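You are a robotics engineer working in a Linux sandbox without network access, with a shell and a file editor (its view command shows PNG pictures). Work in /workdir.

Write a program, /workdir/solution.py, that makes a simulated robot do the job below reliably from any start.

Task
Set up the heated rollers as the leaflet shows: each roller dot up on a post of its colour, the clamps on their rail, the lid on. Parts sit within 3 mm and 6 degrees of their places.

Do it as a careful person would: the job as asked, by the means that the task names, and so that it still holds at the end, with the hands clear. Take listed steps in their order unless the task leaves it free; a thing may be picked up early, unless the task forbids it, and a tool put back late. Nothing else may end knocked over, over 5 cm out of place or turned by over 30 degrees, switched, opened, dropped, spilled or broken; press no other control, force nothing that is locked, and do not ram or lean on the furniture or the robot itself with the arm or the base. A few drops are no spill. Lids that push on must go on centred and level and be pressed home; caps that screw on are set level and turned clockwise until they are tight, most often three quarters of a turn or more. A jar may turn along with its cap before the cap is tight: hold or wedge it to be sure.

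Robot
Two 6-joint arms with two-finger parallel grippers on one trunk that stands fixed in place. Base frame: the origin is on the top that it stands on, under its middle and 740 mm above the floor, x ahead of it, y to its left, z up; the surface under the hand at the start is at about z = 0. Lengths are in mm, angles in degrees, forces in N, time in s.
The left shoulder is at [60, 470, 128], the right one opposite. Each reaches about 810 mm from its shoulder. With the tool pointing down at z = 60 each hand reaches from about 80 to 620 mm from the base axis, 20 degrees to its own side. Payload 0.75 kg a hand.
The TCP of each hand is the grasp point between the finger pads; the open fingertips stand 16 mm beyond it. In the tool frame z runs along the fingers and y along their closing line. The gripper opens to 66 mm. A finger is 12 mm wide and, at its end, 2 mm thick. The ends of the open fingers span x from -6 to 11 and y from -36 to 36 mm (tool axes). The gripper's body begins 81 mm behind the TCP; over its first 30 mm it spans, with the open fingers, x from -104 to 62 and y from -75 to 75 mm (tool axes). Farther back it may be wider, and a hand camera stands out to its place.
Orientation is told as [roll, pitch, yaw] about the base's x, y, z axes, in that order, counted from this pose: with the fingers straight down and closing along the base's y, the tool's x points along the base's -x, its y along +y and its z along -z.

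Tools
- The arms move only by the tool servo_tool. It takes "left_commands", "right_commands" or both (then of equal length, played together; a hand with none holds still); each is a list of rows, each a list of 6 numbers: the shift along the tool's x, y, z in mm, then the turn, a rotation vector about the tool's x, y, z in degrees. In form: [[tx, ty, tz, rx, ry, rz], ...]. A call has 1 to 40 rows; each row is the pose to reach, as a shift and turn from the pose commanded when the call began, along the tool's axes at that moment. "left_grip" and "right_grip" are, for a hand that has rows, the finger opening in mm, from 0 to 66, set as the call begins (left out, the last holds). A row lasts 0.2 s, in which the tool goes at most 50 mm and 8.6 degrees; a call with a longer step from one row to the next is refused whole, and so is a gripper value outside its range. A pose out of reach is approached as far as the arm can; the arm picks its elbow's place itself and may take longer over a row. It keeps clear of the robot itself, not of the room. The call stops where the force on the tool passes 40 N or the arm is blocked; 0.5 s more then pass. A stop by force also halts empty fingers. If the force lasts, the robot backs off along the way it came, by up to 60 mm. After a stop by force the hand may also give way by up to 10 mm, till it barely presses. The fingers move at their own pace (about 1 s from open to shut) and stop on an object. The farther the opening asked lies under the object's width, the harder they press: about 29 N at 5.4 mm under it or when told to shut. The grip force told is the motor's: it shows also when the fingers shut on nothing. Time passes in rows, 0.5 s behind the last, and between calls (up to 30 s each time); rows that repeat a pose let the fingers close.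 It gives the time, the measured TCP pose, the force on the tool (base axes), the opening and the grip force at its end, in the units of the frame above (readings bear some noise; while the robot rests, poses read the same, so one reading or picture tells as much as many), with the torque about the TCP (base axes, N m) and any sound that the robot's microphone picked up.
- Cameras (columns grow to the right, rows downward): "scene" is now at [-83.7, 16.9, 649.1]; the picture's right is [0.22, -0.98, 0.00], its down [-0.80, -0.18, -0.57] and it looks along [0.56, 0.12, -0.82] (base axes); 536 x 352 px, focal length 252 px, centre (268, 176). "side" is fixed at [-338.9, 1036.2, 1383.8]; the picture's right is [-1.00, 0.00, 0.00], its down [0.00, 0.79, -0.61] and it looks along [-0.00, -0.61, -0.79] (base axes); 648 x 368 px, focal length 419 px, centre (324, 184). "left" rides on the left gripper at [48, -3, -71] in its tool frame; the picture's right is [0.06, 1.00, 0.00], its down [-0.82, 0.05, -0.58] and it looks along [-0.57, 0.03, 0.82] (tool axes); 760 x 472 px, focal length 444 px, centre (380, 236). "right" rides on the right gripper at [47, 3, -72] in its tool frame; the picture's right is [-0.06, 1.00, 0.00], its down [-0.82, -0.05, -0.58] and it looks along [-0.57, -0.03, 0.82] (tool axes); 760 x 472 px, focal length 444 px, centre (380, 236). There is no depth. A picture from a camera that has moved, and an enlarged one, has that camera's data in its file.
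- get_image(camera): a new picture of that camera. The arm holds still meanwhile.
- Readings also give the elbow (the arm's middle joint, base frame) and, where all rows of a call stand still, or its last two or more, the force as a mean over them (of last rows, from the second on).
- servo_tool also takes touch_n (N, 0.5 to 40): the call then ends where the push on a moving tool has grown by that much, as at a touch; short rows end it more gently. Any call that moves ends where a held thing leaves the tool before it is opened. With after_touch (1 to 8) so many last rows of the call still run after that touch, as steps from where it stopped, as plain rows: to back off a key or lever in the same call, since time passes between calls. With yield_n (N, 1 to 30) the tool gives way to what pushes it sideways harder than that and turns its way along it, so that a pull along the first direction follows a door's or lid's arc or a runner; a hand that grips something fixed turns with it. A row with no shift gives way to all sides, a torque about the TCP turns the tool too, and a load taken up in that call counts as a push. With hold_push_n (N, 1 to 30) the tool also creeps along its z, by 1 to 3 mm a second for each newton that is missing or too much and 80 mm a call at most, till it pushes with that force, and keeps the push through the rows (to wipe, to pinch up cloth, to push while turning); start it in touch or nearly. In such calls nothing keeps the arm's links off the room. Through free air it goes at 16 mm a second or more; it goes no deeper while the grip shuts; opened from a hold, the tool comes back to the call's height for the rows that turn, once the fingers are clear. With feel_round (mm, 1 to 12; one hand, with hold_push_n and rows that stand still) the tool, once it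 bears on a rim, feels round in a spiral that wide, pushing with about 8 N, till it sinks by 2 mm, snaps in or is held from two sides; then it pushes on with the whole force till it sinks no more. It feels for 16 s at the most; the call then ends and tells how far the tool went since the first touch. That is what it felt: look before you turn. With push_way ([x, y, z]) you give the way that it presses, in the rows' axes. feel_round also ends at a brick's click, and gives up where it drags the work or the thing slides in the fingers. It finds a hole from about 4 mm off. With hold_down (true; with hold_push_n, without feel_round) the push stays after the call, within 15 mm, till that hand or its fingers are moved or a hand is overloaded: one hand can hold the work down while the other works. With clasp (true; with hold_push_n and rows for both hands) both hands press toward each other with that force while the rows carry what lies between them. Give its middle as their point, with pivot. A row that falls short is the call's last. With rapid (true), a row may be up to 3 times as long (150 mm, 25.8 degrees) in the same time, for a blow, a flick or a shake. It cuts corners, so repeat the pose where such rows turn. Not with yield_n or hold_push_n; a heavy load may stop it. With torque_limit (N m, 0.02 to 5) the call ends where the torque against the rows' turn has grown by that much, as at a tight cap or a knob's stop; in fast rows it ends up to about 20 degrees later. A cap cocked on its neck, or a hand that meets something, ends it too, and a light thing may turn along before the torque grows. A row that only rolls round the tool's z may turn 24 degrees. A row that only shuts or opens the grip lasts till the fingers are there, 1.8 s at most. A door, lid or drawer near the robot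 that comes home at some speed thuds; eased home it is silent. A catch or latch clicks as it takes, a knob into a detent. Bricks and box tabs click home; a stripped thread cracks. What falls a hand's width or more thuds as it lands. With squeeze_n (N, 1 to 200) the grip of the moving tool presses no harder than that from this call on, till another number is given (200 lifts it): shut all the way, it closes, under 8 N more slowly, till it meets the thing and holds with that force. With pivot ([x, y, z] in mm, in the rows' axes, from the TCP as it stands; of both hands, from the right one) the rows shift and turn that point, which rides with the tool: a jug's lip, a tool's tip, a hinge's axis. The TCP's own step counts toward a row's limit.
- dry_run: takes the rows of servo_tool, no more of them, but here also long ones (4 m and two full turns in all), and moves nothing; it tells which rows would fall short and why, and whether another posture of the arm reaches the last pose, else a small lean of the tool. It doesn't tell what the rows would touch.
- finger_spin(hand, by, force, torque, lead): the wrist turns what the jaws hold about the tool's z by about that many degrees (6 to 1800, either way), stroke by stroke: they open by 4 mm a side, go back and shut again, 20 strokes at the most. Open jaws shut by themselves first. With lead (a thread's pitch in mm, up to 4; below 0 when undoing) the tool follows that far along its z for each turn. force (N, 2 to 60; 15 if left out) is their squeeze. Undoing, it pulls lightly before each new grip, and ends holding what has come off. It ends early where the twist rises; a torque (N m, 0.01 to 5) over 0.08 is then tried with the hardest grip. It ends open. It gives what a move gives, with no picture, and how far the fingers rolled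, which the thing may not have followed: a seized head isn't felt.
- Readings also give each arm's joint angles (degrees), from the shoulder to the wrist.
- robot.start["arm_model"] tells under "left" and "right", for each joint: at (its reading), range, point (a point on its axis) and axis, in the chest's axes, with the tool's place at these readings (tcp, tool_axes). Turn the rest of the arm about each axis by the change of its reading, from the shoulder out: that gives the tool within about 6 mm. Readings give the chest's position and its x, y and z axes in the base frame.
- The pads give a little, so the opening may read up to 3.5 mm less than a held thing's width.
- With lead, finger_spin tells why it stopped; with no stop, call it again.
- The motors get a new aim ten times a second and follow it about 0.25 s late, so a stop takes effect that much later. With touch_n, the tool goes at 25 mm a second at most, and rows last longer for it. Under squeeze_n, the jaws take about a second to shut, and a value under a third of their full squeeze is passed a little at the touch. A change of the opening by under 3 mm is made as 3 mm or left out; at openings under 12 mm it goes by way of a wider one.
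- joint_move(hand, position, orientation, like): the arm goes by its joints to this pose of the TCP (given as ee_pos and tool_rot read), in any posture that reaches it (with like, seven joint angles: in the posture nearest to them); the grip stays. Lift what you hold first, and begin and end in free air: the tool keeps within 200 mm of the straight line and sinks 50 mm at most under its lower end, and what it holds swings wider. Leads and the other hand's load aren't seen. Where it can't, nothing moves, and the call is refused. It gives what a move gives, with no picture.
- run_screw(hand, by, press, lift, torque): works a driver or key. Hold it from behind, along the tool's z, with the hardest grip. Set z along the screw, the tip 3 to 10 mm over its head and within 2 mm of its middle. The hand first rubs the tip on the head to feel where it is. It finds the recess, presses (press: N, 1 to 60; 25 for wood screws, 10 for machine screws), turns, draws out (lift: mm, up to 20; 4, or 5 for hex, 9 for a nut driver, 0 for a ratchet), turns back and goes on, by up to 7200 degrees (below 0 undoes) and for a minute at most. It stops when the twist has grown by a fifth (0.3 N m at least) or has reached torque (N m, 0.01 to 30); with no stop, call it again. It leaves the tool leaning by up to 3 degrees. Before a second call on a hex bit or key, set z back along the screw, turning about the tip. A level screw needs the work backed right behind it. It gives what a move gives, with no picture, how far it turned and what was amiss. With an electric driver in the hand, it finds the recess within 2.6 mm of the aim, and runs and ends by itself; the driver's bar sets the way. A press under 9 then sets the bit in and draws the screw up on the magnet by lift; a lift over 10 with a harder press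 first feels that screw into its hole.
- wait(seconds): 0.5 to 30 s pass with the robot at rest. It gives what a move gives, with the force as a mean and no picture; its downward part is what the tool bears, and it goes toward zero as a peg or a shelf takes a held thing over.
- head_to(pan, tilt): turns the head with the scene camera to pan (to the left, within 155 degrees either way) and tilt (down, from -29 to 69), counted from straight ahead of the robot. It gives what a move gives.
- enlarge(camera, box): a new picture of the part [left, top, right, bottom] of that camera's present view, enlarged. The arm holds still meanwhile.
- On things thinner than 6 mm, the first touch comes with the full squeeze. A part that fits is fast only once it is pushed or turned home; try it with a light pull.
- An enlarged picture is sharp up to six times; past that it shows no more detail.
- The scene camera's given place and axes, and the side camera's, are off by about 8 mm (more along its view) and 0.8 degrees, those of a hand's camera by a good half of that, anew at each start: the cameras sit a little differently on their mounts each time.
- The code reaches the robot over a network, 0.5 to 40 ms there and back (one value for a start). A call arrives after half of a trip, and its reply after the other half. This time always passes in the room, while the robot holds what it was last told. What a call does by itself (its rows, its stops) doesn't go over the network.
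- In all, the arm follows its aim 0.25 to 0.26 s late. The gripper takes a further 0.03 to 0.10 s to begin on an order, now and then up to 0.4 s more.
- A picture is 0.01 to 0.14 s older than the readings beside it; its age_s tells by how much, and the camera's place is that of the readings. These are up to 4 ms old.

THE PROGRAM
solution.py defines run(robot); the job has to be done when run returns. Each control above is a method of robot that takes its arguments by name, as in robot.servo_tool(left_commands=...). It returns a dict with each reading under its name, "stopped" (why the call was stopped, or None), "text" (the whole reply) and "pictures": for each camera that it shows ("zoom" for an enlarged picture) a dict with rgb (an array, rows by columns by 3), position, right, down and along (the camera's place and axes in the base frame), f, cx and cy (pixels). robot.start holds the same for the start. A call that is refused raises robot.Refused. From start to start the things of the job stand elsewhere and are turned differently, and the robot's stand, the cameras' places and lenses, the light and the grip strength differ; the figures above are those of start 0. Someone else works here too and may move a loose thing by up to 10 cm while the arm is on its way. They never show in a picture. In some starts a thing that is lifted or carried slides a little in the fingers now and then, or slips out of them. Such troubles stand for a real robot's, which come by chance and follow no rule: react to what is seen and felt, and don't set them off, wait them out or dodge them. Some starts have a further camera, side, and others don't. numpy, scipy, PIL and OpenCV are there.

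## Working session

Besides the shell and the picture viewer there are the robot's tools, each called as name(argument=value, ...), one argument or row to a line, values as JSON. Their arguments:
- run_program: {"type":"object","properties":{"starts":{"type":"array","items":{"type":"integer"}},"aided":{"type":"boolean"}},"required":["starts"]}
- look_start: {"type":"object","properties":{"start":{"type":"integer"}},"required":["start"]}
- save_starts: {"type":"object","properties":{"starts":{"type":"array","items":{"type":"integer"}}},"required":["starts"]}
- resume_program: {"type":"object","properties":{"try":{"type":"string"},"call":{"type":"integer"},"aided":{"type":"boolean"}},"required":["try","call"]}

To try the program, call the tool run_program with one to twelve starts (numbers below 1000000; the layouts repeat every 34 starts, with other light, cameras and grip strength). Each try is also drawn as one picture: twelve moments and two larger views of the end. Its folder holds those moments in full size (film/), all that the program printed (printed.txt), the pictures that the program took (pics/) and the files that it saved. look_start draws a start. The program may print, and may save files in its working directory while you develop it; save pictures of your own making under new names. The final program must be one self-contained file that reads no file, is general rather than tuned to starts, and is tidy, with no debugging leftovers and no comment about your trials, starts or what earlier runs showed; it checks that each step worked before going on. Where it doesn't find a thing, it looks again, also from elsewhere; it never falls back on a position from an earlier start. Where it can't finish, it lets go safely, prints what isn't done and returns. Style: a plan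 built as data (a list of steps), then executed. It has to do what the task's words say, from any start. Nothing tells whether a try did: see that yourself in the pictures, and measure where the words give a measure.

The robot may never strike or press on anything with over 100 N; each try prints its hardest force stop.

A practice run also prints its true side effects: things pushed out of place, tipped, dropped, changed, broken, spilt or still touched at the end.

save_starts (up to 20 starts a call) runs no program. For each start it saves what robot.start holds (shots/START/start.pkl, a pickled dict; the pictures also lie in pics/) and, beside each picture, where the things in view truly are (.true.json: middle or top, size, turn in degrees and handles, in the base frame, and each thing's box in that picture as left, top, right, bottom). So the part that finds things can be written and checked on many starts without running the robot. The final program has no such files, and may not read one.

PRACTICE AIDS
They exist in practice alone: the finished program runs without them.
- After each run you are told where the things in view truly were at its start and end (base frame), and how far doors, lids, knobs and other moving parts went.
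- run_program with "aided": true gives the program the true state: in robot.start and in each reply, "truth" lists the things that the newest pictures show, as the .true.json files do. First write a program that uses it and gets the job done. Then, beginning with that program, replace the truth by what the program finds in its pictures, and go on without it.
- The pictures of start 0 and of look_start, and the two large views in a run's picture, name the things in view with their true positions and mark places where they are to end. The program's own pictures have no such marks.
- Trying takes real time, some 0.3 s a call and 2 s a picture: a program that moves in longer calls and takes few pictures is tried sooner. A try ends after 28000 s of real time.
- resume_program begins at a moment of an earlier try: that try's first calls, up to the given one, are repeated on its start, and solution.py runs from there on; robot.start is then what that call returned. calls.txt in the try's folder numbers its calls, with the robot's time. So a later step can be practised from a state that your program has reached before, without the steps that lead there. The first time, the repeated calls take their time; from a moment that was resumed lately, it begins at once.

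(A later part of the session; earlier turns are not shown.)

```bash
cd /workdir && ls && wc -l src/* && cat src/00_head.py src/10_vision.py
```

```text
build.sh
dev
pics
runs
shots
solution.py
src
start0
trace.txt
  179 src/00_head.py
  364 src/10_vision.py
  142 src/20_model.py
  149 src/30_arm.py
  296 src/40_world.py
  300 src/50_plan.py
  422 src/60_job.py
 1852 total
"""Set up the heated rollers: purple, pink and teal rollers on their posts, the clamps on the rail, the lid on.

The scene camera finds the things.  The hand cameras calibrate the soft arms on the coloured rings and red
dots, and measure each part against its place just before it goes in.  Lengths are in mm; poses are 4 x 4
matrices in the base frame.
"""
import itertools
from dataclasses import dataclass, replace
from functools import partial

import cv2
import numpy as np
from scipy.optimize import least_squares
from scipy.spatial.transform import Rotation

DEG = np.pi / 180
UP = np.array([0., 0., 1.])


class Trouble(Exception):
    """A step didn't work; a new look and another try may help."""


# ---------------------------------------------------------------- geometry

def about(axis, angle):
    """The rotation about a coordinate axis; like the helpers below, it takes whole arrays too."""
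    R = np.zeros(np.shape(angle) + (3, 3))
    i, j = (axis + 1) % 3, (axis + 2) % 3
    R[..., axis, axis] = 1
    R[..., i, i] = R[..., j, j] = np.cos(angle)
    R[..., j, i], R[..., i, j] = np.sin(angle), -np.sin(angle)
    return R


rx, ry, rz = (partial(about, axis) for axis in range(3))


def turn(vector):
    return cv2.Rodrigues(np.array(vector, float))[0]


def turn_of(T):
    return Rotation.from_matrix(T[..., :3, :3]).as_rotvec()


def pose(position=(0, 0, 0), R=np.eye(3)):
    T = np.zeros(np.broadcast_shapes(np.shape(position)[:-1], R.shape[:-2]) + (4, 4))
    T[..., :3, :3], T[..., :3, 3], T[..., 3, 3] = R, position, 1
    return T


def flat(x, y, yaw, z=0.):
    return pose((x, y, z), rz(yaw))


def inv(T):
    back = np.swapaxes(T[..., :3, :3], -1, -2)
    return pose(-(back @ T[..., :3, 3:])[..., 0], back)


def apply(T, points):
    points = np.asarray(points, float)
    if points.ndim == 1:
        return T[..., :3, :3] @ points + T[..., :3, 3]
    return points @ np.swapaxes(T[..., :3, :3], -1, -2) + T[..., None, :3, 3]


def nudge(T, by):
    """T shifted by by[:3] and turned about its own origin by by[3:] degrees, in the outer frame's axes."""
    return pose(T[:3, 3] + by[:3], turn(np.asarray(by[3:]) * DEG) @ T[:3, :3])


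def shifted(T, by):
    return pose(T[..., :3, 3] + by, T[..., :3, :3])


def between(A, B, part):
    """The pose that part of the way from A to B."""
    return nudge(A, part * np.r_[B[:3, 3] - A[:3, 3], turn_of(B @ inv(A)) / DEG])


def heading(vector):
    return np.arctan2(vector[..., 1], vector[..., 0])


def wrap(angle, period=2 * np.pi):
    return (angle + period / 2) % period - period / 2


def unit(v):
    return v / np.maximum(np.linalg.norm(v, axis=-1, keepdims=True), 1e-9)


def angle_between(a, b):
    return np.arccos(np.clip((unit(a) * unit(b)).sum(-1), -1, 1)) / DEG


def circle(radius, z=0., count=32):
    a = np.arange(count) * 2 * np.pi / count
    return np.c_[radius * np.cos(a), radius * np.sin(a), np.full(count, z)]


def corners(xs, ys, zs):
    return np.array(list(itertools.product(xs, ys, zs)), float)


def column(T, radius, low, high):
    """A cylinder along the z of T as a solid, which is a box with round corners: (middle, half size, radius)."""
    return T @ pose((low + high) / 2 * UP), (radius, radius, (high - low) / 2), radius


# ---------------------------------------------------------------- the things

ROLLER_RADIUS = {'purple': 16.5, 'pink': 13.5, 'teal': 10.5}
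ROLLER_HEIGHT = 62.
DOT_RADIUS, HALO_RADIUS = 2.95, 4.8
RING_RADIUS = {'purple': 12.5, 'pink': 10.6, 'teal': 8.5}
POST_RADIUS = {'purple': 9., 'pink': 7., 'teal': 5.}
HEATER_HALF = (143., 74.)
LEDGE_Z, DECK_Z, RAIL_Z, POST_Z = 40., 48.2, 66., 94.
FLOOR_Z = 2.  # between the table and the tray's floor
CLAMP_HEIGHT, ARCH_HEIGHT, ARCH_RADIUS = 37.8, 26.9, 14.75
LID_HALF, LID_HEIGHT = (143., 73.), 77.
BAR_HALF, BAR_Z = (40., 6.8, 6.), 99.

# Places on the heater: the kind of part and its x, y in the heater's frame.
POSTS = ([('purple', -106 + 53. * i, 43.) for i in range(4)]
         + [('pink', -106 + 53. * i, 1.) for i in range(4)]
         + [('teal', -110.05 + 41.75 * i, -38.9) for i in range(5)])
BAYS = [('clamp', 109., -46.5 + 31 * i) for i in range(4)]
PLACES = POSTS + BAYS + [('lid', 0., 0.)]


def roller_shape(radius):
    """The slim body between its two rims; the dot stands a little proud of the upper one."""
    return [np.r_[circle(radius - less, low, 48), circle(radius - less, high, 48)]
            for less, low, high in ((0.05, 0., 3.), (0.62, 3., 58.3), (0.05, 58.3, ROLLER_HEIGHT - 0.7))]


def clamp_shape():
    """The arch in straight pieces, open along y, and the fin on top."""
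    a = np.linspace(0, np.pi, 9)
    outer, inner = [np.r_[[[r, 0]], np.c_[r * np.cos(a), ARCH_HEIGHT - ARCH_RADIUS + r * np.sin(a)], [[-r, 0]]]
                    for r in (ARCH_RADIUS, ARCH_RADIUS - 1.8)]
    pieces = [np.array([(x, y, z) for x, z in np.r_[outer[i:i + 2], inner[i:i + 2]] for y in (-12.85, 12.85)])
              for i in range(len(outer) - 1)]
    return pieces + [corners((-1.5, 1.5), (-9.9, 9.9), (ARCH_HEIGHT - 1, CLAMP_HEIGHT))]


def finger_shape(opening, side):
    """Points on the edges of one tapering finger, in the tool frame."""
    levels = np.array([16.5, 6, -5, -15, -26, -43, -60])
    far, near, thick = (np.interp(-levels, (-16.5, 26, 60), size) for size in ((-1.7, -9, -28), (8.1, 19, 28), (3.2, 17, 28)))
    return np.concatenate([np.c_[x, side * (opening / 2 + y), levels] for x in (far, near) for y in (0 * thick, thick)])


def lid_shape():
    return [corners(*[(-half, half) for half in LID_HALF], (0, LID_HEIGHT)),
            corners(*[(-half, half) for half in BAR_HALF]) + BAR_Z * UP]


SHAPES = {'clamp': clamp_shape(), 'lid': lid_shape(), **{kind: roller_shape(r) for kind, r in ROLLER_RADIUS.items()}}
MIDDLES = {kind: np.concatenate(shape)[:, 2].max() / 2 * UP for kind, shape in SHAPES.items()}
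END_OVER_END = pose(ROLLER_HEIGHT * UP, ry(np.pi))


def rests(kind):
    """The ways in which a thing can rest on a level top, its middle over the origin; the first is upright."""
    if kind == 'lid':
        turns = [np.eye(3)]
    elif kind == 'clamp':
        turns = [np.eye(3), rx(90 * DEG), ry(122 * DEG)]
    else:
        turns = [np.eye(3), ry(90 * DEG), ry(180 * DEG)]
    poses = [pose(-R @ MIDDLES[kind], R) for R in turns]
    return [shifted(T, -apply(T, np.concatenate(SHAPES[kind]))[:, 2].min() * UP) for T in poses]


# ---------------------------------------------------------------- pictures

# Colours as (log red/green, log blue/green) in a picture that is balanced on the table's wood.
WOOD = np.array([1.13, 1., 0.8])
TINTS = {'purple': (0.26, 0.48), 'pink': (0.45, 0.15), 'teal': (-0.75, -0.03), 'red': (1., 0.),
         'clamp': (0.2, -1.1)}


def chroma(rgb):
    light = np.log(rgb + 4)
    return light[..., 0] - light[..., 1], light[..., 2] - light[..., 1]


def share(rgb, colour):
    """How much each pixel looks like that colour, from 0 to 1."""
    u, v = chroma(rgb)
    if colour == 'lid':
        return np.clip((u + v + 0.02) / 0.1, 0, 1) * np.clip((u - 0.07) / 0.06, 0, 1) * (rgb.max(-1) > 35)
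    tu, tv = TINTS[colour]
    size = np.hypot(tu, tv)
    along, across = (u * tu + v * tv) / size, np.abs(u * tv - v * tu) / size
    return (np.clip((along / size - 0.35) / 0.35, 0, 1) * np.clip((0.14 + 0.3 * along - across) / 0.08, 0, 1)
            * (rgb.max(-1) > 22))


def camera_pose(picture):
    """The pose that the robot gives for a picture's camera."""
    left, _, right = np.linalg.svd(np.c_[picture['right'], picture['down'], picture['along']])
    return pose(picture['position'], left @ right)


class View:
    """A colour-balanced picture with the pose of its camera."""

    def __init__(self, picture, camera, gain=1.):
        self.rgb = np.maximum(picture['rgb'] * gain, 0).astype(np.float32)
        self.camera = camera
        self.f, self.centre = picture['f'], np.array([picture['cx'], picture['cy']])
        self.size = np.array(self.rgb.shape[1::-1])

    def project(self, points, camera=None):
        camera = self.camera if camera is None else camera
        local = (np.asarray(points, float) - camera[:3, 3]) @ camera[:3, :3]
        return self.f * local[..., :2] / np.maximum(local[..., 2:], 1) + self.centre

    def rays(self, pixels):
        local = (np.asarray(pixels, float) - self.centre) / self.f
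        return np.concatenate([local, np.ones_like(local[..., :1])], -1) @ self.camera[:3, :3].T

    def on_level(self, pixels, z):
        rays = self.rays(pixels)
        return self.camera[:3, 3] + rays * (z - self.camera[2, 3]) / np.minimum(rays[..., 2:], -1e-3)

    def scale(self, point):
        """Pixels per mm at that point."""
        return self.f / max((point - self.camera[:3, 3]) @ self.camera[:3, 2], 1)

    def shows(self, pixels, margin=0):
        return ((pixels > margin) & (pixels < self.size - margin)).all(-1)

    def sample(self, pixels):
        """The colours at a two-dimensional array of pixels; black outside the picture."""
        at = np.clip(pixels - 0.5, -9, 9999).astype(np.float32)
        return cv2.remap(self.rgb, at[..., 0], at[..., 1], cv2.INTER_LINEAR)

    def crop(self, point, half, size=None):
        """The view of what lies within half of a point, scaled to that many pixels across if a size is given."""
        span = max(8, int(2 * half * self.scale(point)))
        corner = np.round(self.project(point) - span / 2)
        rgb = cv2.warpAffine(self.rgb, np.c_[np.eye(2), -corner], (span, span))
        zoom = min(size or span, span) / span
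        cx, cy = (self.centre - corner) * zoom
        rgb = cv2.resize(rgb, (round(span * zoom),) * 2, interpolation=cv2.INTER_AREA)
        return View(dict(rgb=rgb, f=self.f * zoom, cx=cx, cy=cy), self.camera)

    def black_out(self, zone):
        """Make the robot's dark parts within a zone pure black, like all that lies outside the picture."""
        smooth = cv2.GaussianBlur(self.rgb, (0, 0), 1)
        dark = zone & (smooth.max(-1) < 60) & (sum(share(smooth, colour) for colour in TINTS) < 0.8)
        self.rgb[cv2.dilate(dark.astype(np.uint8), np.ones((3, 3), np.uint8)) > 0] = 0

    def mask(self, colour):
        return (share(cv2.GaussianBlur(self.rgb, (0, 0), 0.8), colour) > 0.5).astype(np.uint8)

    def silhouette(self, shape, T, grow=0):
        out = np.zeros(self.rgb.shape[:2], np.uint8)
        for piece in shape:
            at = np.clip(self.project(apply(T, piece)) - 0.5, -4000, 4000)
            cv2.fillConvexPoly(out, cv2.convexHull(np.round(at * 8).astype(np.int32)), 1, shift=3)
        return cv2.dilate(out, np.ones((2 * grow + 1,) * 2, np.uint8)) if grow else out


def white_balance(picture):
    """The gains that give the table's wood, the yellowest of the large surfaces, its usual colour and brightness."""
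    view = View(picture, camera_pose(picture))
    rgb = cv2.resize(view.rgb, None, fx=0.2, fy=0.2, interpolation=cv2.INTER_AREA)
    x, y, _ = view.on_level(np.indices(rgb.shape[:2])[::-1].T * 5 + 2.5, 0).T
    rgb = rgb[(rgb.sum(-1) > 0.45 * np.percentile(rgb.sum(-1), 90)) & (0 < x) & (x < 640) & (np.abs(y) < 600)]
    u, v = chroma(rgb)
    bands = np.abs(u / 2 - v - np.arange(0.6, 0, -0.01)[:, None]) < 0.04
    first = np.argmax(bands.sum(1) > bands.sum(1).max() / 8)
    return WOOD * 125 / np.median(rgb[bands[first:first + 5].any(0)], 0)


def scene_picture(robot, area, zoom=4):
    """The scene camera's picture, scaled up, with enlargements pasted in where it shows these points."""
    whole = robot.get_image(camera='scene')['pictures']['scene']
    view = View(whole, camera_pose(whole))
    rgb = cv2.resize(view.rgb, None, fx=zoom, fy=zoom, interpolation=cv2.INTER_CUBIC)
    tile, pixels = view.size // zoom, view.project(area)
    counts = np.minimum(np.ceil(np.ptp(pixels, axis=0) / tile - 0.15), zoom).astype(int)
    first = np.clip((pixels.min(0) + pixels.max(0) - counts * tile) // 2, 0, view.size - counts * tile).astype(int)
    for index in np.ndindex(*counts):
        (left, top), (right, bottom) = first + index * tile, first + index * tile + tile
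        part = robot.enlarge(camera='scene', box=[int(v) for v in (left, top, right, bottom)])['pictures']['zoom']['rgb']
        patch = rgb[top * zoom:bottom * zoom, left * zoom:right * zoom]
        patch[:] = cv2.resize(part, patch.shape[1::-1]) * patch.mean((0, 1)) / part.mean((0, 1))
    return dict(whole, rgb=rgb, **{key: whole[key] * zoom for key in ('f', 'cx', 'cy')})


def find_edges(view, pixels, normals, colour, reach):
    """How far along each normal the colour ends, in pixels; NaN where it doesn't, or where a finger hides it."""
    steps = np.arange(-reach - 3, reach + 3.1, 0.5)
    spots = pixels[:, None] + steps[None, :, None] * normals[:, None]
    profile = view.sample(spots)
    inside = share(profile, colour)
    drop = (inside[:, :-10] + inside[:, 2:-8] - inside[:, 8:-2] - inside[:, 10:]) / 2
    first = (drop - 0.25 * np.abs(steps[5:-5]) / reach).argmax(1)
    rows = np.arange(len(pixels))
    good = drop[rows, first] > 0.5
    first = first + 1
    for _ in range(3):
        window = profile[rows[:, None], first[:, None] + np.arange(9)]
        contrast = window[:, 0] - window[:, 8]
        mix = ((window[:, 1:8] - window[:, 8:]) * contrast[:, None]).sum(-1) / ((contrast ** 2).sum(-1)[:, None] + 1)
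        found = steps[first] + (np.clip(mix, -0.2, 1.2).sum(1) + 0.5) / 2
        first = np.clip(np.round((found - steps[0]) * 2).astype(int) - 4, 0, len(steps) - 9)
    good &= view.shows(pixels + found[:, None] * normals, 3) & (np.linalg.norm(contrast, axis=1) > 12)
    past = view.sample(pixels[:, None] + (found[:, None, None] + np.arange(1, 5)[:, None]) * normals[:, None])
    return np.where(good & (past.max(-1).min(1) > 3), found, np.nan)


def rim(view, points):
    """The pixels of a closed convex curve, with their outward normals."""
    pixels = view.project(points)
    along = unit(np.roll(pixels, -1, 0) - np.roll(pixels, 1, 0))
    normals = np.c_[along[:, 1], -along[:, 0]]
    return pixels, normals * np.sign((normals * (pixels - pixels.mean(0))).sum())


def outline(view, shape, T, spacing=4.):
    """Points of a shape of convex pieces that lie on its outline, with their outward normals in the picture."""
    points, normals, hulls = [], [], []
    for piece in shape:
        pixels = np.clip(view.project(apply(T, piece)), -9999, 9999)
        order = cv2.convexHull(pixels.astype(np.float32), returnPoints=False).ravel()
        hull, solid = pixels[order], piece[order]
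        edges = np.roll(hull, -1, 0) - hull
        outward = unit(np.c_[edges[:, 1], -edges[:, 0]])
        outward *= np.sign((outward * (hull - hull.mean(0))).sum())
        run = np.r_[0, np.cumsum(np.linalg.norm(edges, axis=1))]
        at = np.arange(spacing / 2, run[-1], max(spacing, run[-1] / 400))
        k = np.searchsorted(run, at) - 1
        part = ((at - run[k]) / (run[k + 1] - run[k]))[:, None]
        points.append(solid[k] + part * (np.roll(solid, -1, 0)[k] - solid[k]))
        normals.append(outward[k])
        hulls.append((outward, (outward * hull).sum(1)))
    points, normals = np.concatenate(points), np.concatenate(normals)
    pixels = view.project(apply(T, points))
    keep = view.shows(pixels, 3)
    for outward, limit in hulls if len(hulls) > 1 else ():
        for beyond in (0.3, 1, 4):
            keep &= ((pixels + beyond * normals) @ outward.T > limit).any(1)
    return points[keep], normals[keep]


@dataclass
class Mark:
    """A ring round a post or the dot on a roller, seen at that pixel."""
    ring: bool
    colour: str
    pixel: np.ndarray
    radius: float = 0.


def find_dots(view):
    """The red dots that show whole in their white halo, with the colour of the roller round them."""
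    smooth = cv2.GaussianBlur(view.rgb, (0, 0), 0.7)
    green = np.log(smooth[..., 1] + 5)
    red = np.log(smooth[..., 0] + 5) - green
    kernel = np.ones((45, 45), np.uint8)
    blobs = ((cv2.morphologyEx(green, cv2.MORPH_BLACKHAT, kernel) > 0.4) & (red > 0.4)
             & (smooth[..., 0] > 1.45 * smooth[..., 2]))
    count, labels, stats, _ = cv2.connectedComponentsWithStats(blobs.astype(np.uint8), connectivity=4)
    around = circle(1, count=24)[:, :2]
    marks = []
    for i in range(1, count):
        x, y, w, h, area = stats[i]
        if not 6 <= area < 1800 or area < 0.45 * w * h or not view.shows(np.array([[x, y], [x + w, y + h]]), 4).all():
            continue
        box = np.s_[y - 2:y + h + 2, x - 2:x + w + 2]
        near = cv2.dilate((labels[box] == i).astype(np.uint8), np.ones((3, 3), np.uint8)) > 0
        patch = smooth[box][..., 1]
        dark, light = np.percentile(patch[near], [5, 97])
        moments = cv2.moments((np.clip((light - patch) / (light - dark + 1) * 1.5 - 0.25, 0, 1) * near).astype(np.float32))
        pixel = np.array([moments['m10'], moments['m01']]) / moments['m00'] + [x - 1.5, y - 1.5]
        spread, axes = np.linalg.eigh(np.array([[moments['mu20'], moments['mu11']],
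                                                [moments['mu11'], moments['mu02']]]) / moments['m00'])
        if spread[0] < 0.08 * spread[1]:
            continue
        radii = np.sqrt(spread / np.sqrt(spread.prod()) * moments['m00'] / np.pi)
        halo, face = view.sample(pixel + np.array([1.42, 2.55])[:, None, None] * ((around * radii) @ axes.T))
        pale = halo[:, 1]
        if pale.min() < max(0.6 * np.median(pale), 1.25 * dark) or np.median(chroma(halo)[0]) > 0.33:
            continue
        votes = {colour: share(face, colour).mean() for colour in ROLLER_RADIUS}
        marks.append(Mark(False, max(votes, key=votes.get) if max(votes.values()) > 0.4 else '', pixel, radii[1]))
    return marks


def ring_centre(view, colour, centre):
    """The pixel of the middle of the ring that lies near that point, or None if too little of it shows."""
    scale = view.scale(centre)
    pixels, normals = rim(view, centre + circle(RING_RADIUS[colour], count=40))
    middle = view.project(centre)
    model = np.c_[normals, ((pixels - middle) * normals).sum(1)]
    fit = np.zeros(3)
    for reach in (max(3, round(2.5 * scale)), 2):
        seen = model @ fit + find_edges(view, pixels + (model @ fit)[:, None] * normals, normals, colour, reach)
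        good = ~np.isnan(seen)
        if good.sum() < 15:
            return None
        rows, seen, weight = model[good], seen[good], np.ones(good.sum())
        for _ in range(6):
            fit = np.linalg.solve(rows.T @ (rows * weight[:, None]) + np.diag([1e-3, 1e-3, 150]), rows.T @ (seen * weight))
            weight = 1 / (1 + ((rows @ fit - seen) / 0.4) ** 2)
    if (weight > 0.4).sum() < 15 or abs(fit[2]) > 0.15:
        return None
    return middle + fit[:2]


def find_rings(view, around, half):
    """The rings within a square of the deck's level, found in a picture of that level from above."""
    steps = np.arange(-half, half + 0.5)
    grid = np.stack([*np.meshgrid(around[0] + steps, around[1] + steps), np.full((len(steps),) * 2, DECK_Z)], -1)
    above = view.sample(view.project(grid))
    coloured = np.clip(np.hypot(*chroma(above)) / 0.2 - 1, 0, 1).astype(np.float32)
    distance = np.hypot(*np.mgrid[-17:18, -17:18])
    marks = []
    for colour, radius in RING_RADIUS.items():
        band = (distance > radius - 3.5) & (distance <= radius)
        core, deck = distance < radius - 4.5, (distance > radius + 1.5) & (distance < radius + 4.5)
        score = (cv2.filter2D(share(above, colour).astype(np.float32), -1, band / band.sum() - deck / deck.sum())
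                 - cv2.filter2D(coloured, -1, core / core.sum()))
        for row, column in np.argwhere((score > 0.2) & (score >= cv2.dilate(score, np.ones((21, 21), np.uint8)))):
            pixel = ring_centre(view, colour, grid[row, column])
            if pixel is not None and all(np.linalg.norm(pixel - m.pixel) > 4 for m in marks):
                marks.append(Mark(True, colour, pixel))
    return marks


def shape_edges(view, kind, T, reach):
    """Points of a thing's model at T, each with the pixel of the edge that is seen for it and the edge's normal."""
    points, normals = outline(view, SHAPES[kind], T)
    curves = [(points, normals, kind, reach)]
    top = apply(T, ROLLER_HEIGHT * UP)
    if kind in ROLLER_RADIUS and angle_between(T[:3, 2], view.camera[:3, 3] - top) < 72 and view.scale(top) > 2:
        for radius, colour, sign in ((DOT_RADIUS, 'red', 1), (HALO_RADIUS, kind, -1)):
            curve = circle(radius, ROLLER_HEIGHT, 60)
            curves.append((curve, sign * rim(view, apply(T, curve))[1], colour, min(reach, view.scale(top))))
    found = []
    for points, normals, colour, span in curves:
        if len(points):
            pixels = view.project(apply(T, points))
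            along = find_edges(view, pixels, normals, colour, round(span))
            found.append(np.c_[points, pixels + along[:, None] * normals, normals][~np.isnan(along)])
    return np.concatenate(found) if found else np.zeros((0, 7))


def fit_shape(views, kind, T, frame, sigma, reaches=(14, 7, 3)):
    """The pose near T at which a thing's edges match the pictures, and how many edge points agree with it.

    sigma tells how far the pose may leave T: along the frame's axes in mm, about them in degrees.
    A seventh unknown takes up how much all edges seem to lie outward or inward.
    """
    x, agree, local = np.zeros(7), 0, inv(frame) @ T

    def placed(x):
        return frame @ nudge(np.eye(4), x[:6] * sigma) @ local

    for reach in reaches:
        edges = [shape_edges(view, kind, placed(x), reach) for view in views]
        if sum(map(len, edges)) < 12:
            return T, 0

        def misses(x):
            at = placed(x)
            return 0.25 * x[6] + np.concatenate([((view.project(apply(at, e[:, :3])) - e[:, 3:5]) * e[:, 5:]).sum(1)
                                                 for view, e in zip(views, edges)])

        tolerance = max(0.7, reach / 5)
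        for _ in range(6):
            miss = misses(x)
            slope = np.stack([(misses(x + 0.01 * step) - miss) / 0.01 for step in np.eye(7)], 1)
            weighted = slope.T / (tolerance ** 2 + miss ** 2) / 2
            x = x - np.linalg.solve(weighted @ slope + np.eye(7), weighted @ miss + x)
        agree = int((np.abs(misses(x)) < 1.5).sum())
    return placed(x), agree


def stands_at(view, mark, top):
    """Whether a dot lies on the top of a roller that stands with its top at that height."""
    centre = view.on_level(mark.pixel, top)
    face = circle(ROLLER_RADIUS[mark.colour] - 2.5)
    wall = face[face @ (view.camera[:3, 3] - centre) > 0] - 16 * UP
    return (0.65 < mark.radius / view.scale(centre) / DOT_RADIUS < 1.4
            and all(share(view.sample(view.project(centre + points)[None]), mark.colour).mean() > 0.6
                    for points in (face, wall)))


def evidence(view, kind, point, others):
    """A small view round a point, and in it 1 where a kind's colour shows, -1 where not, 0 where it may be hidden.

    others are the shapes and poses of things that may hide it.
    """
    crop = view.crop(point, 0.85 * np.linalg.norm(np.ptp(np.concatenate(SHAPES[kind]), axis=0)), 100)
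    hidden = crop.rgb.max(-1) < 4
    for shape, T in others:
        hidden |= crop.silhouette(shape, T, 1) > 0
    return crop, np.where(hidden, 0, 2. * crop.mask(kind) - 1).astype(np.float32)


def cover(view, kind, T, others=()):
    """How much of what could be seen of a thing at T has its colour; 1 if nothing of it could."""
    crop, score = evidence(view, kind, apply(T, MIDDLES[kind]), others)
    inside = score[crop.silhouette(SHAPES[kind], T) > 0]
    return ((inside > 0).sum() + 12) / ((inside != 0).sum() + 12)


def recognise(view, kind, point, floor, others):
    """The resting pose near a point in which a thing covers its colour best, and how well, up to 1."""
    crop, score = evidence(view, kind, point, others)
    score, pixel = np.pad(score, 22), crop.project(point)
    best, best_fit = None, -np.inf
    for rest in rests(kind):
        height = floor + apply(rest, MIDDLES[kind])[2]
        middle = crop.on_level(pixel, height)
        for yaw in np.arange(0, 360, 4 if kind == 'lid' else 12) * DEG:
            T = flat(*middle[:2], yaw, floor) @ rest
            covered = crop.silhouette(SHAPES[kind], T).astype(np.float32)
            _, fit, _, at = cv2.minMaxLoc(cv2.matchTemplate(score, covered, cv2.TM_CCORR))
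            if fit > best_fit + 0.5:
                best_fit = fit
                best = shifted(T, crop.on_level(pixel + at - 22, height) - middle), fit / max(covered.sum(), 1)
    return best


def gapes(view, joint):
    """Whether a pale strip shows along a good part of the joint between the heater's pink body and the lid's rim."""
    rgb = cv2.blur(view.sample(view.project(joint[:, None] + np.arange(-5, 14, 0.5)[:, None] * UP)), (3, 1))
    pink = np.add(*chroma(rgb))
    beside = np.minimum(np.maximum.accumulate(pink, 1), np.maximum.accumulate(pink[:, ::-1], 1)[:, ::-1])
    widths = ((beside - pink > 0.12) & (rgb.max(-1) > 40)).sum(1) / 2
    return ((widths > 2) & (rgb.max(-1).min(1) > 3)).mean() > 0.25
```

```bash
cd /workdir && cat src/20_model.py src/30_arm.py
```

```text
# ---------------------------------------------------------------- the arms' geometry and its errors

UPPER_ARM, ELBOW_OFFSET, FOREARM, HAND = 300., 60., 300., 199.8
TOOL_AT_ZERO = np.array([[0., 0, 1], [0, 1, 0], [-1, 0, 0]])
TOOL_DOWN = np.diag([-1., 1., -1.])

# What is unknown about an arm: joint offsets, flex under its weight, the seat of its base, the camera's mount.
ARM_SIGMA = np.r_[1, 1, 1.5, 2.5, 2.5, 2.5, 0.1, 0.1, 3, 3, 2, 0.3, 0.3, 0.3, 5, 5, 6, 0.6, 0.6, 0.6]
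JITTER_SIGMA = (0.45, 0.45, 0.45, 0.12, 0.12, 0.22)
SCENE_SIGMA = (8, 8, 10, 0.9, 0.9, 0.9)


def tool_pose(position, yaw, lean=0.):
    """The tool pointing down with its camera looking toward yaw, its fingers leaning that way by lean."""
    return pose(position, rz(yaw) @ ry(-lean) @ TOOL_DOWN)


def weight_torques(q):
    """Roughly the arm's weight about each joint, in N m."""
    _, lift, fold, roll, pitch, _ = np.moveaxis(q, -1, 0)
    slope = lift + fold - np.pi / 2
    elbow = 3.5 * np.cos(slope) + 0.66 * (np.cos(slope) * np.cos(pitch) - np.sin(slope) * np.sin(pitch) * np.cos(roll))
    torques = np.zeros(np.shape(q))
    torques[..., 1], torques[..., 2] = elbow + 5.7 * np.sin(lift + 0.2), elbow
    return torques


class Chain:
    """One arm's kinematics, as drawn and with its errors."""

    def __init__(self, shoulder):
        self.shoulder = np.array(shoulder, float)

    def forward(self, q):
        waist, lift, fold, roll, pitch, spin = np.moveaxis(q, -1, 0)
        elbow = self.shoulder + rz(waist) @ ry(lift) @ [ELBOW_OFFSET, 0, UPPER_ARM]
        forearm = rz(waist) @ ry(lift + fold - np.pi / 2)
        R = forearm @ rx(roll) @ ry(pitch) @ rx(spin) @ TOOL_AT_ZERO
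        return pose(elbow + FOREARM * forearm[..., 0] + HAND * R[..., 2], R)

    def inverse(self, T):
        """The joint angles with the elbow up; the arm is stretched out if T is beyond its reach."""
        w = T[..., :3, 3] - HAND * T[..., :3, 2] - self.shoulder
        upper, bend = np.hypot(UPPER_ARM, ELBOW_OFFSET), np.arctan2(ELBOW_OFFSET, UPPER_ARM)
        span = np.clip(np.linalg.norm(w, axis=-1), 20., upper + FOREARM - 1e-3)
        waist = heading(w)
        lift = (angle_between(w, UP) * DEG - bend
                - np.arccos((upper ** 2 + span ** 2 - FOREARM ** 2) / (2 * upper * span)))
        fold = np.pi + bend - np.arccos((upper ** 2 + FOREARM ** 2 - span ** 2) / (2 * upper * FOREARM))
        N = ry(np.pi / 2 - lift - fold) @ rz(-waist) @ T[..., :3, :3] @ TOOL_AT_ZERO.T
        return np.stack([waist, lift, fold, np.arctan2(N[..., 1, 0], -N[..., 2, 0]),
                         np.arccos(np.clip(N[..., 0, 0], -1, 1)), np.arctan2(N[..., 0, 1], N[..., 0, 2])], -1)

    @staticmethod
    def offsets(q, errors):
        return (errors[:6] + np.r_[0, errors[6:8], 0, 0, 0] * (weight_torques(q) - [0, 6, 3.5, 0, 0, 0])) * DEG

    def seat(self, errors):
        return nudge(pose(self.shoulder), errors[8:14]) @ pose(-self.shoulder)

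    def true_pose(self, q, errors):
        """Where the tool truly is when the joints read q."""
        return self.seat(errors) @ self.forward(q + self.offsets(q, errors))

    def reading_for(self, T, errors):
        """What the joints read when the tool truly is at T."""
        q = self.inverse(inv(self.seat(errors)) @ T)
        return q - self.offsets(q - self.offsets(q, errors), errors)


class Belief:
    """A joint Gaussian over named vectors, corrected by an iterated Kalman step that discounts outliers."""

    def __init__(self):
        self.mean, self.cov, self.slots = np.zeros(0), np.zeros((0, 0)), {}

    def __getitem__(self, name):
        return self.mean[self.slots[name]]

    def __contains__(self, name):
        return name in self.slots

    def drop(self, name):
        keep = np.delete(np.arange(len(self.mean)), self.slots.pop(name, []))
        self.mean, self.cov = self.mean[keep], self.cov[np.ix_(keep, keep)]
        self.slots = {other: np.searchsorted(keep, slot) for other, slot in self.slots.items()}

    def put(self, name, mean, sigma):
        self.drop(name)
        self.slots[name] = len(self.mean) + np.arange(len(mean))
        self.mean, self.cov = np.r_[self.mean, mean], np.pad(self.cov, (0, len(mean)))
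        self.loosen(name, sigma)

    def loosen(self, name, sigma):
        self.cov[self.slots[name], self.slots[name]] += np.square(sigma)

    def solve(self, names, misses):
        """The corrected mean and covariance; misses gives, from a dict of values, one row in sigmas per sighting."""
        slots = np.concatenate([self.slots[name] for name in names])
        cuts = np.cumsum([len(self.slots[name]) for name in names])[:-1]

        def at(x):
            return misses(dict(zip(names, np.split(x, cuts))))

        prior, mean = self.mean[slots], self.mean
        for step in range(8):
            x = mean[slots]
            miss = at(x)
            if step in (0, 1, 2, 4):
                slope = np.stack([(at(x + 1e-3 * e) - miss).ravel() / 1e-3 for e in np.eye(len(x))], 1)
            noise = np.repeat(1 + (step > 1) * (miss ** 2).sum(1) / 6, miss.shape[1])
            cross = self.cov[:, slots] @ slope.T
            gain = np.linalg.solve(slope @ cross[slots] + np.diag(noise), cross.T).T
            mean = self.mean - gain @ (miss.ravel() + slope @ (prior - x))
        cov = self.cov - gain @ cross.T
        return mean, (cov + cov.T) / 2


def match_points(seen, known, alike, gate, tolerance):
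    """Pairs (seen, known) of plane points that agree after one small shift and turn.

    Points are complex numbers; seen[i, j] is mark i on the level of known point j.
    """
    apart = np.where(alike, np.abs(seen - known), np.inf)
    best, best_score = [], 0
    for i, j in np.argwhere(apart < gate):
        moved = known + seen[i, j] - known[j]
        for slack in (2, 1.4, 1):
            gap = np.where(alike, np.abs(seen - moved), np.inf)
            rows = np.flatnonzero(gap.min(1) < slack * tolerance)
            columns = gap[rows].argmin(1)
            if len(rows) >= 3:
                a, b = known[columns], seen[rows, columns]
                spin = np.vdot(a - a.mean(), b - b.mean()) / (np.vdot(a - a.mean(), a - a.mean()) + 1e-9)
                if abs(spin - 1) < 0.2:
                    moved = b.mean() + spin * (known - a.mean())
        score = (1 - (gap[rows, columns] / tolerance) ** 2 / 2).sum() - apart[i, j] / gate
        if score > best_score:
            best, best_score = list(zip(rows, columns)), score
    return best


# ---------------------------------------------------------------- moving an arm

PLAY = np.array([0.27, 0.28, 0.3, 0.05, 0.12, 0.23]) * DEG  # how far each joint trails its command unloaded,
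PLAY_PER_NM = 0.045 * DEG                                   # how that grows with the weight it bears,
SAG_PER_NM = 0.155 * DEG                                    # and how far it yields to that weight
ROW_SHIFT, ROW_TURN = 36., 6.5
CALIBRATION_VIEWS = 5


def play(q):
    return PLAY + PLAY_PER_NM * weight_torques(q)


def rows_for(step):
    """How many rows a step of the tool takes at full pace."""
    return np.maximum(np.linalg.norm(step[..., :3, 3], axis=-1) / ROW_SHIFT,
                      np.linalg.norm(turn_of(step), axis=-1) / DEG / ROW_TURN)


class Arm:
    """One arm.  Poses are true ones, as far as the belief knows the arm's errors; q are the joints' readings."""

    def __init__(self, robot, name, belief):
        self.robot, self.name, self.belief = robot, name, belief
        self.side = 1 if name == 'left' else -1
        model = robot.start['arm_model'][name]
        self.chain = Chain(np.add(robot.start['chest position'], model['point'][1]))
        self.limits = np.delete(model['range'], 2, axis=0) * DEG
        self.keep_out = [column(flat(*self.chain.shoulder[:2], 0), 119, 0, 87)]  # the robot bars its hand from here
        self.slack, self.views, self.held, self.shut = np.zeros(6), [], None, False
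        self.note(robot.start)
        picture = robot.start['pictures'][name]
        self.mount = inv(self.chain.forward(self.q)) @ camera_pose(picture)
        self.lens, self.gain = View(picture, self.mount), white_balance(picture)
        belief.put(name, np.zeros(len(ARM_SIGMA)), ARM_SIGMA)

    def note(self, reply):
        R = Rotation.from_euler('xyz', reply[f'{self.name}_tool_rot'], degrees=True).as_matrix()
        self.q = self.chain.inverse(pose(reply[f'{self.name}_ee_pos'], R @ TOOL_DOWN))
        self.opening = reply[f'{self.name}_gripper_width']

    def picture(self):
        picture = self.robot.get_image(camera=self.name)['pictures'][self.name]
        self.q = self.chain.inverse(camera_pose(picture) @ inv(self.mount))
        return picture

    def tool(self, q=None):
        return self.chain.true_pose(self.q if q is None else q, self.belief[self.name])

    def camera(self, errors):
        return self.chain.true_pose(self.q, errors) @ nudge(self.mount, errors[14:])

    def joints(self, T):
        return self.chain.reading_for(T, self.belief[self.name])

    def command(self, q, slack):
        return self.chain.forward(q + slack - SAG_PER_NM * weight_torques(q))

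    def servo(self, rows, **options):
        try:
            reply = self.robot.servo_tool(**{f'{self.name}_commands': np.round(rows, 3).tolist()}, **options)
        except self.robot.Refused as refusal:
            raise Trouble(f'a move was refused ({refusal})') from refusal
        self.note(reply)
        if self.held and self.opening < self.held.grasp.least_opening():
            kind, self.held, self.slack = self.held.kind, None, np.zeros(6)
            raise Trouble(f'a {kind} part has slipped out of the fingers')
        if (reply['stopped'] and 'feel_round' not in options) or ('out of reach' in reply['text'] and np.any(rows)):
            self.slack = np.zeros(6)
            raise Trouble(f'the {self.name} arm was stopped ({reply["stopped"] or "out of reach"})')

    def follow(self, path, pace=1., bold=1., free=True):
        """Go along a dense path of joint readings, leading each joint by its play.

        bold is the share of the play by which a joint is led when it turns round; free tells that the
        tool ends in free air, where each joint that has come a long way trails by just its play.
        """
        poses = self.chain.forward(path)
        run = np.r_[0, np.cumsum(rows_for(inv(poses[:-1]) @ poses[1:]) / pace + 1e-9)]
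        count = int(run[-1]) + 2
        speed = np.minimum(np.minimum(np.arange(count), np.arange(count)[::-1]) + 1, 2.)
        at = np.cumsum(speed) / speed.sum() * run[-1]
        stops = np.stack([np.interp(at, run, joint) for joint in path.T], 1)

        slack, commands, travelled = self.slack, [self.command(self.q, self.slack)], np.zeros(6)
        for last, stop in zip(np.r_[[self.q], stops], stops):
            step = stop - last
            travelled = np.where(step * travelled < 0, 0, travelled) + step
            way = np.sign(travelled) * (np.abs(travelled) > 0.03 * DEG)
            slack = np.where(way != 0, way * np.maximum(way * slack, bold * play(stop)), slack)
            last, aim = commands[-1], self.command(stop, slack)
            count = int(rows_for(inv(last) @ aim) / 1.2) + 1
            commands += [between(last, aim, part / count) for part in range(1, count + 1)]
        commands = np.array(commands + commands[-1:])

        while len(commands) > 1:
            rows = inv(commands[0]) @ commands[1:41]
            rows = np.c_[rows[:, :3, 3], turn_of(rows) / DEG]
            rows = rows[np.maximum.accumulate(np.linalg.norm(rows[:, 3:], axis=1)) < 130]
            self.servo(rows)
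            commands = commands[len(rows):]
        self.slack = np.where(free & (np.abs(travelled) > 2 * DEG), np.sign(travelled) * play(self.q),
                              slack + path[-1] - self.q)

    def glide(self, *poses, pace=0.5, **options):
        """Take the tool in straight lines through these poses."""
        poses = (self.tool(),) + poses
        path = self.joints(np.array([between(A, B, part) for A, B in zip(poses, poses[1:])
                                     for part in np.linspace(0, 1, 13)[1:]]))
        self.follow(np.r_[[self.q], path], pace, **options)

    def miss(self, T, point=(0, 0, 0)):
        """How far a point that rides on the tool is from where the pose T would have it."""
        return apply(self.tool(), point) - apply(T, point)

    def load_height(self, T):
        """How high the foot of the held part is over the pose T."""
        return (self.tool() @ inv(self.held.grasp.G) - T)[2, 3]

    def settle(self, T, across, along, point=(0, 0, 0), tries=3):
        """Correct the tool's pose until that point is within across of the plumb line and within along of its height."""
        for _ in range(tries):
            x, y, z = self.miss(T, point)
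            if np.hypot(x, y) < across and abs(z) < along:
                return
            self.glide(T, pace=0.3, bold=0.75, free=False)

    def lower(self, by):
        """Go straight down from where the tool is, without pulling it sideways."""
        self.glide(shifted(self.tool(), -by * UP), pace=0.3, bold=0.75, free=False)

    def feel(self):
        """Press down lightly and feel round, till what the hand holds has sunk in."""
        self.servo(np.zeros((10, 6)), hold_push_n=6, feel_round=4.5, push_way=(-self.tool()[2, :3]).tolist())
        self.slack = np.zeros(6)

    def relax(self):
        """Bring the command back to where the tool is, so that it stops pushing."""
        step = inv(self.command(self.q, self.slack)) @ self.command(self.q, 0)
        self.slack = np.zeros(6)
        self.servo(np.outer((0.5, 1, 1), np.r_[step[:3, 3], turn_of(step) / DEG]))

    def grip(self, opening):
        self.shut = opening == 0
        self.servo(np.zeros((1, 6)), **{f'{self.name}_grip': float(min(opening, 66))})

    def open(self, opening):
        if self.shut or abs(self.opening - opening) > 3:
            self.grip(opening)
```

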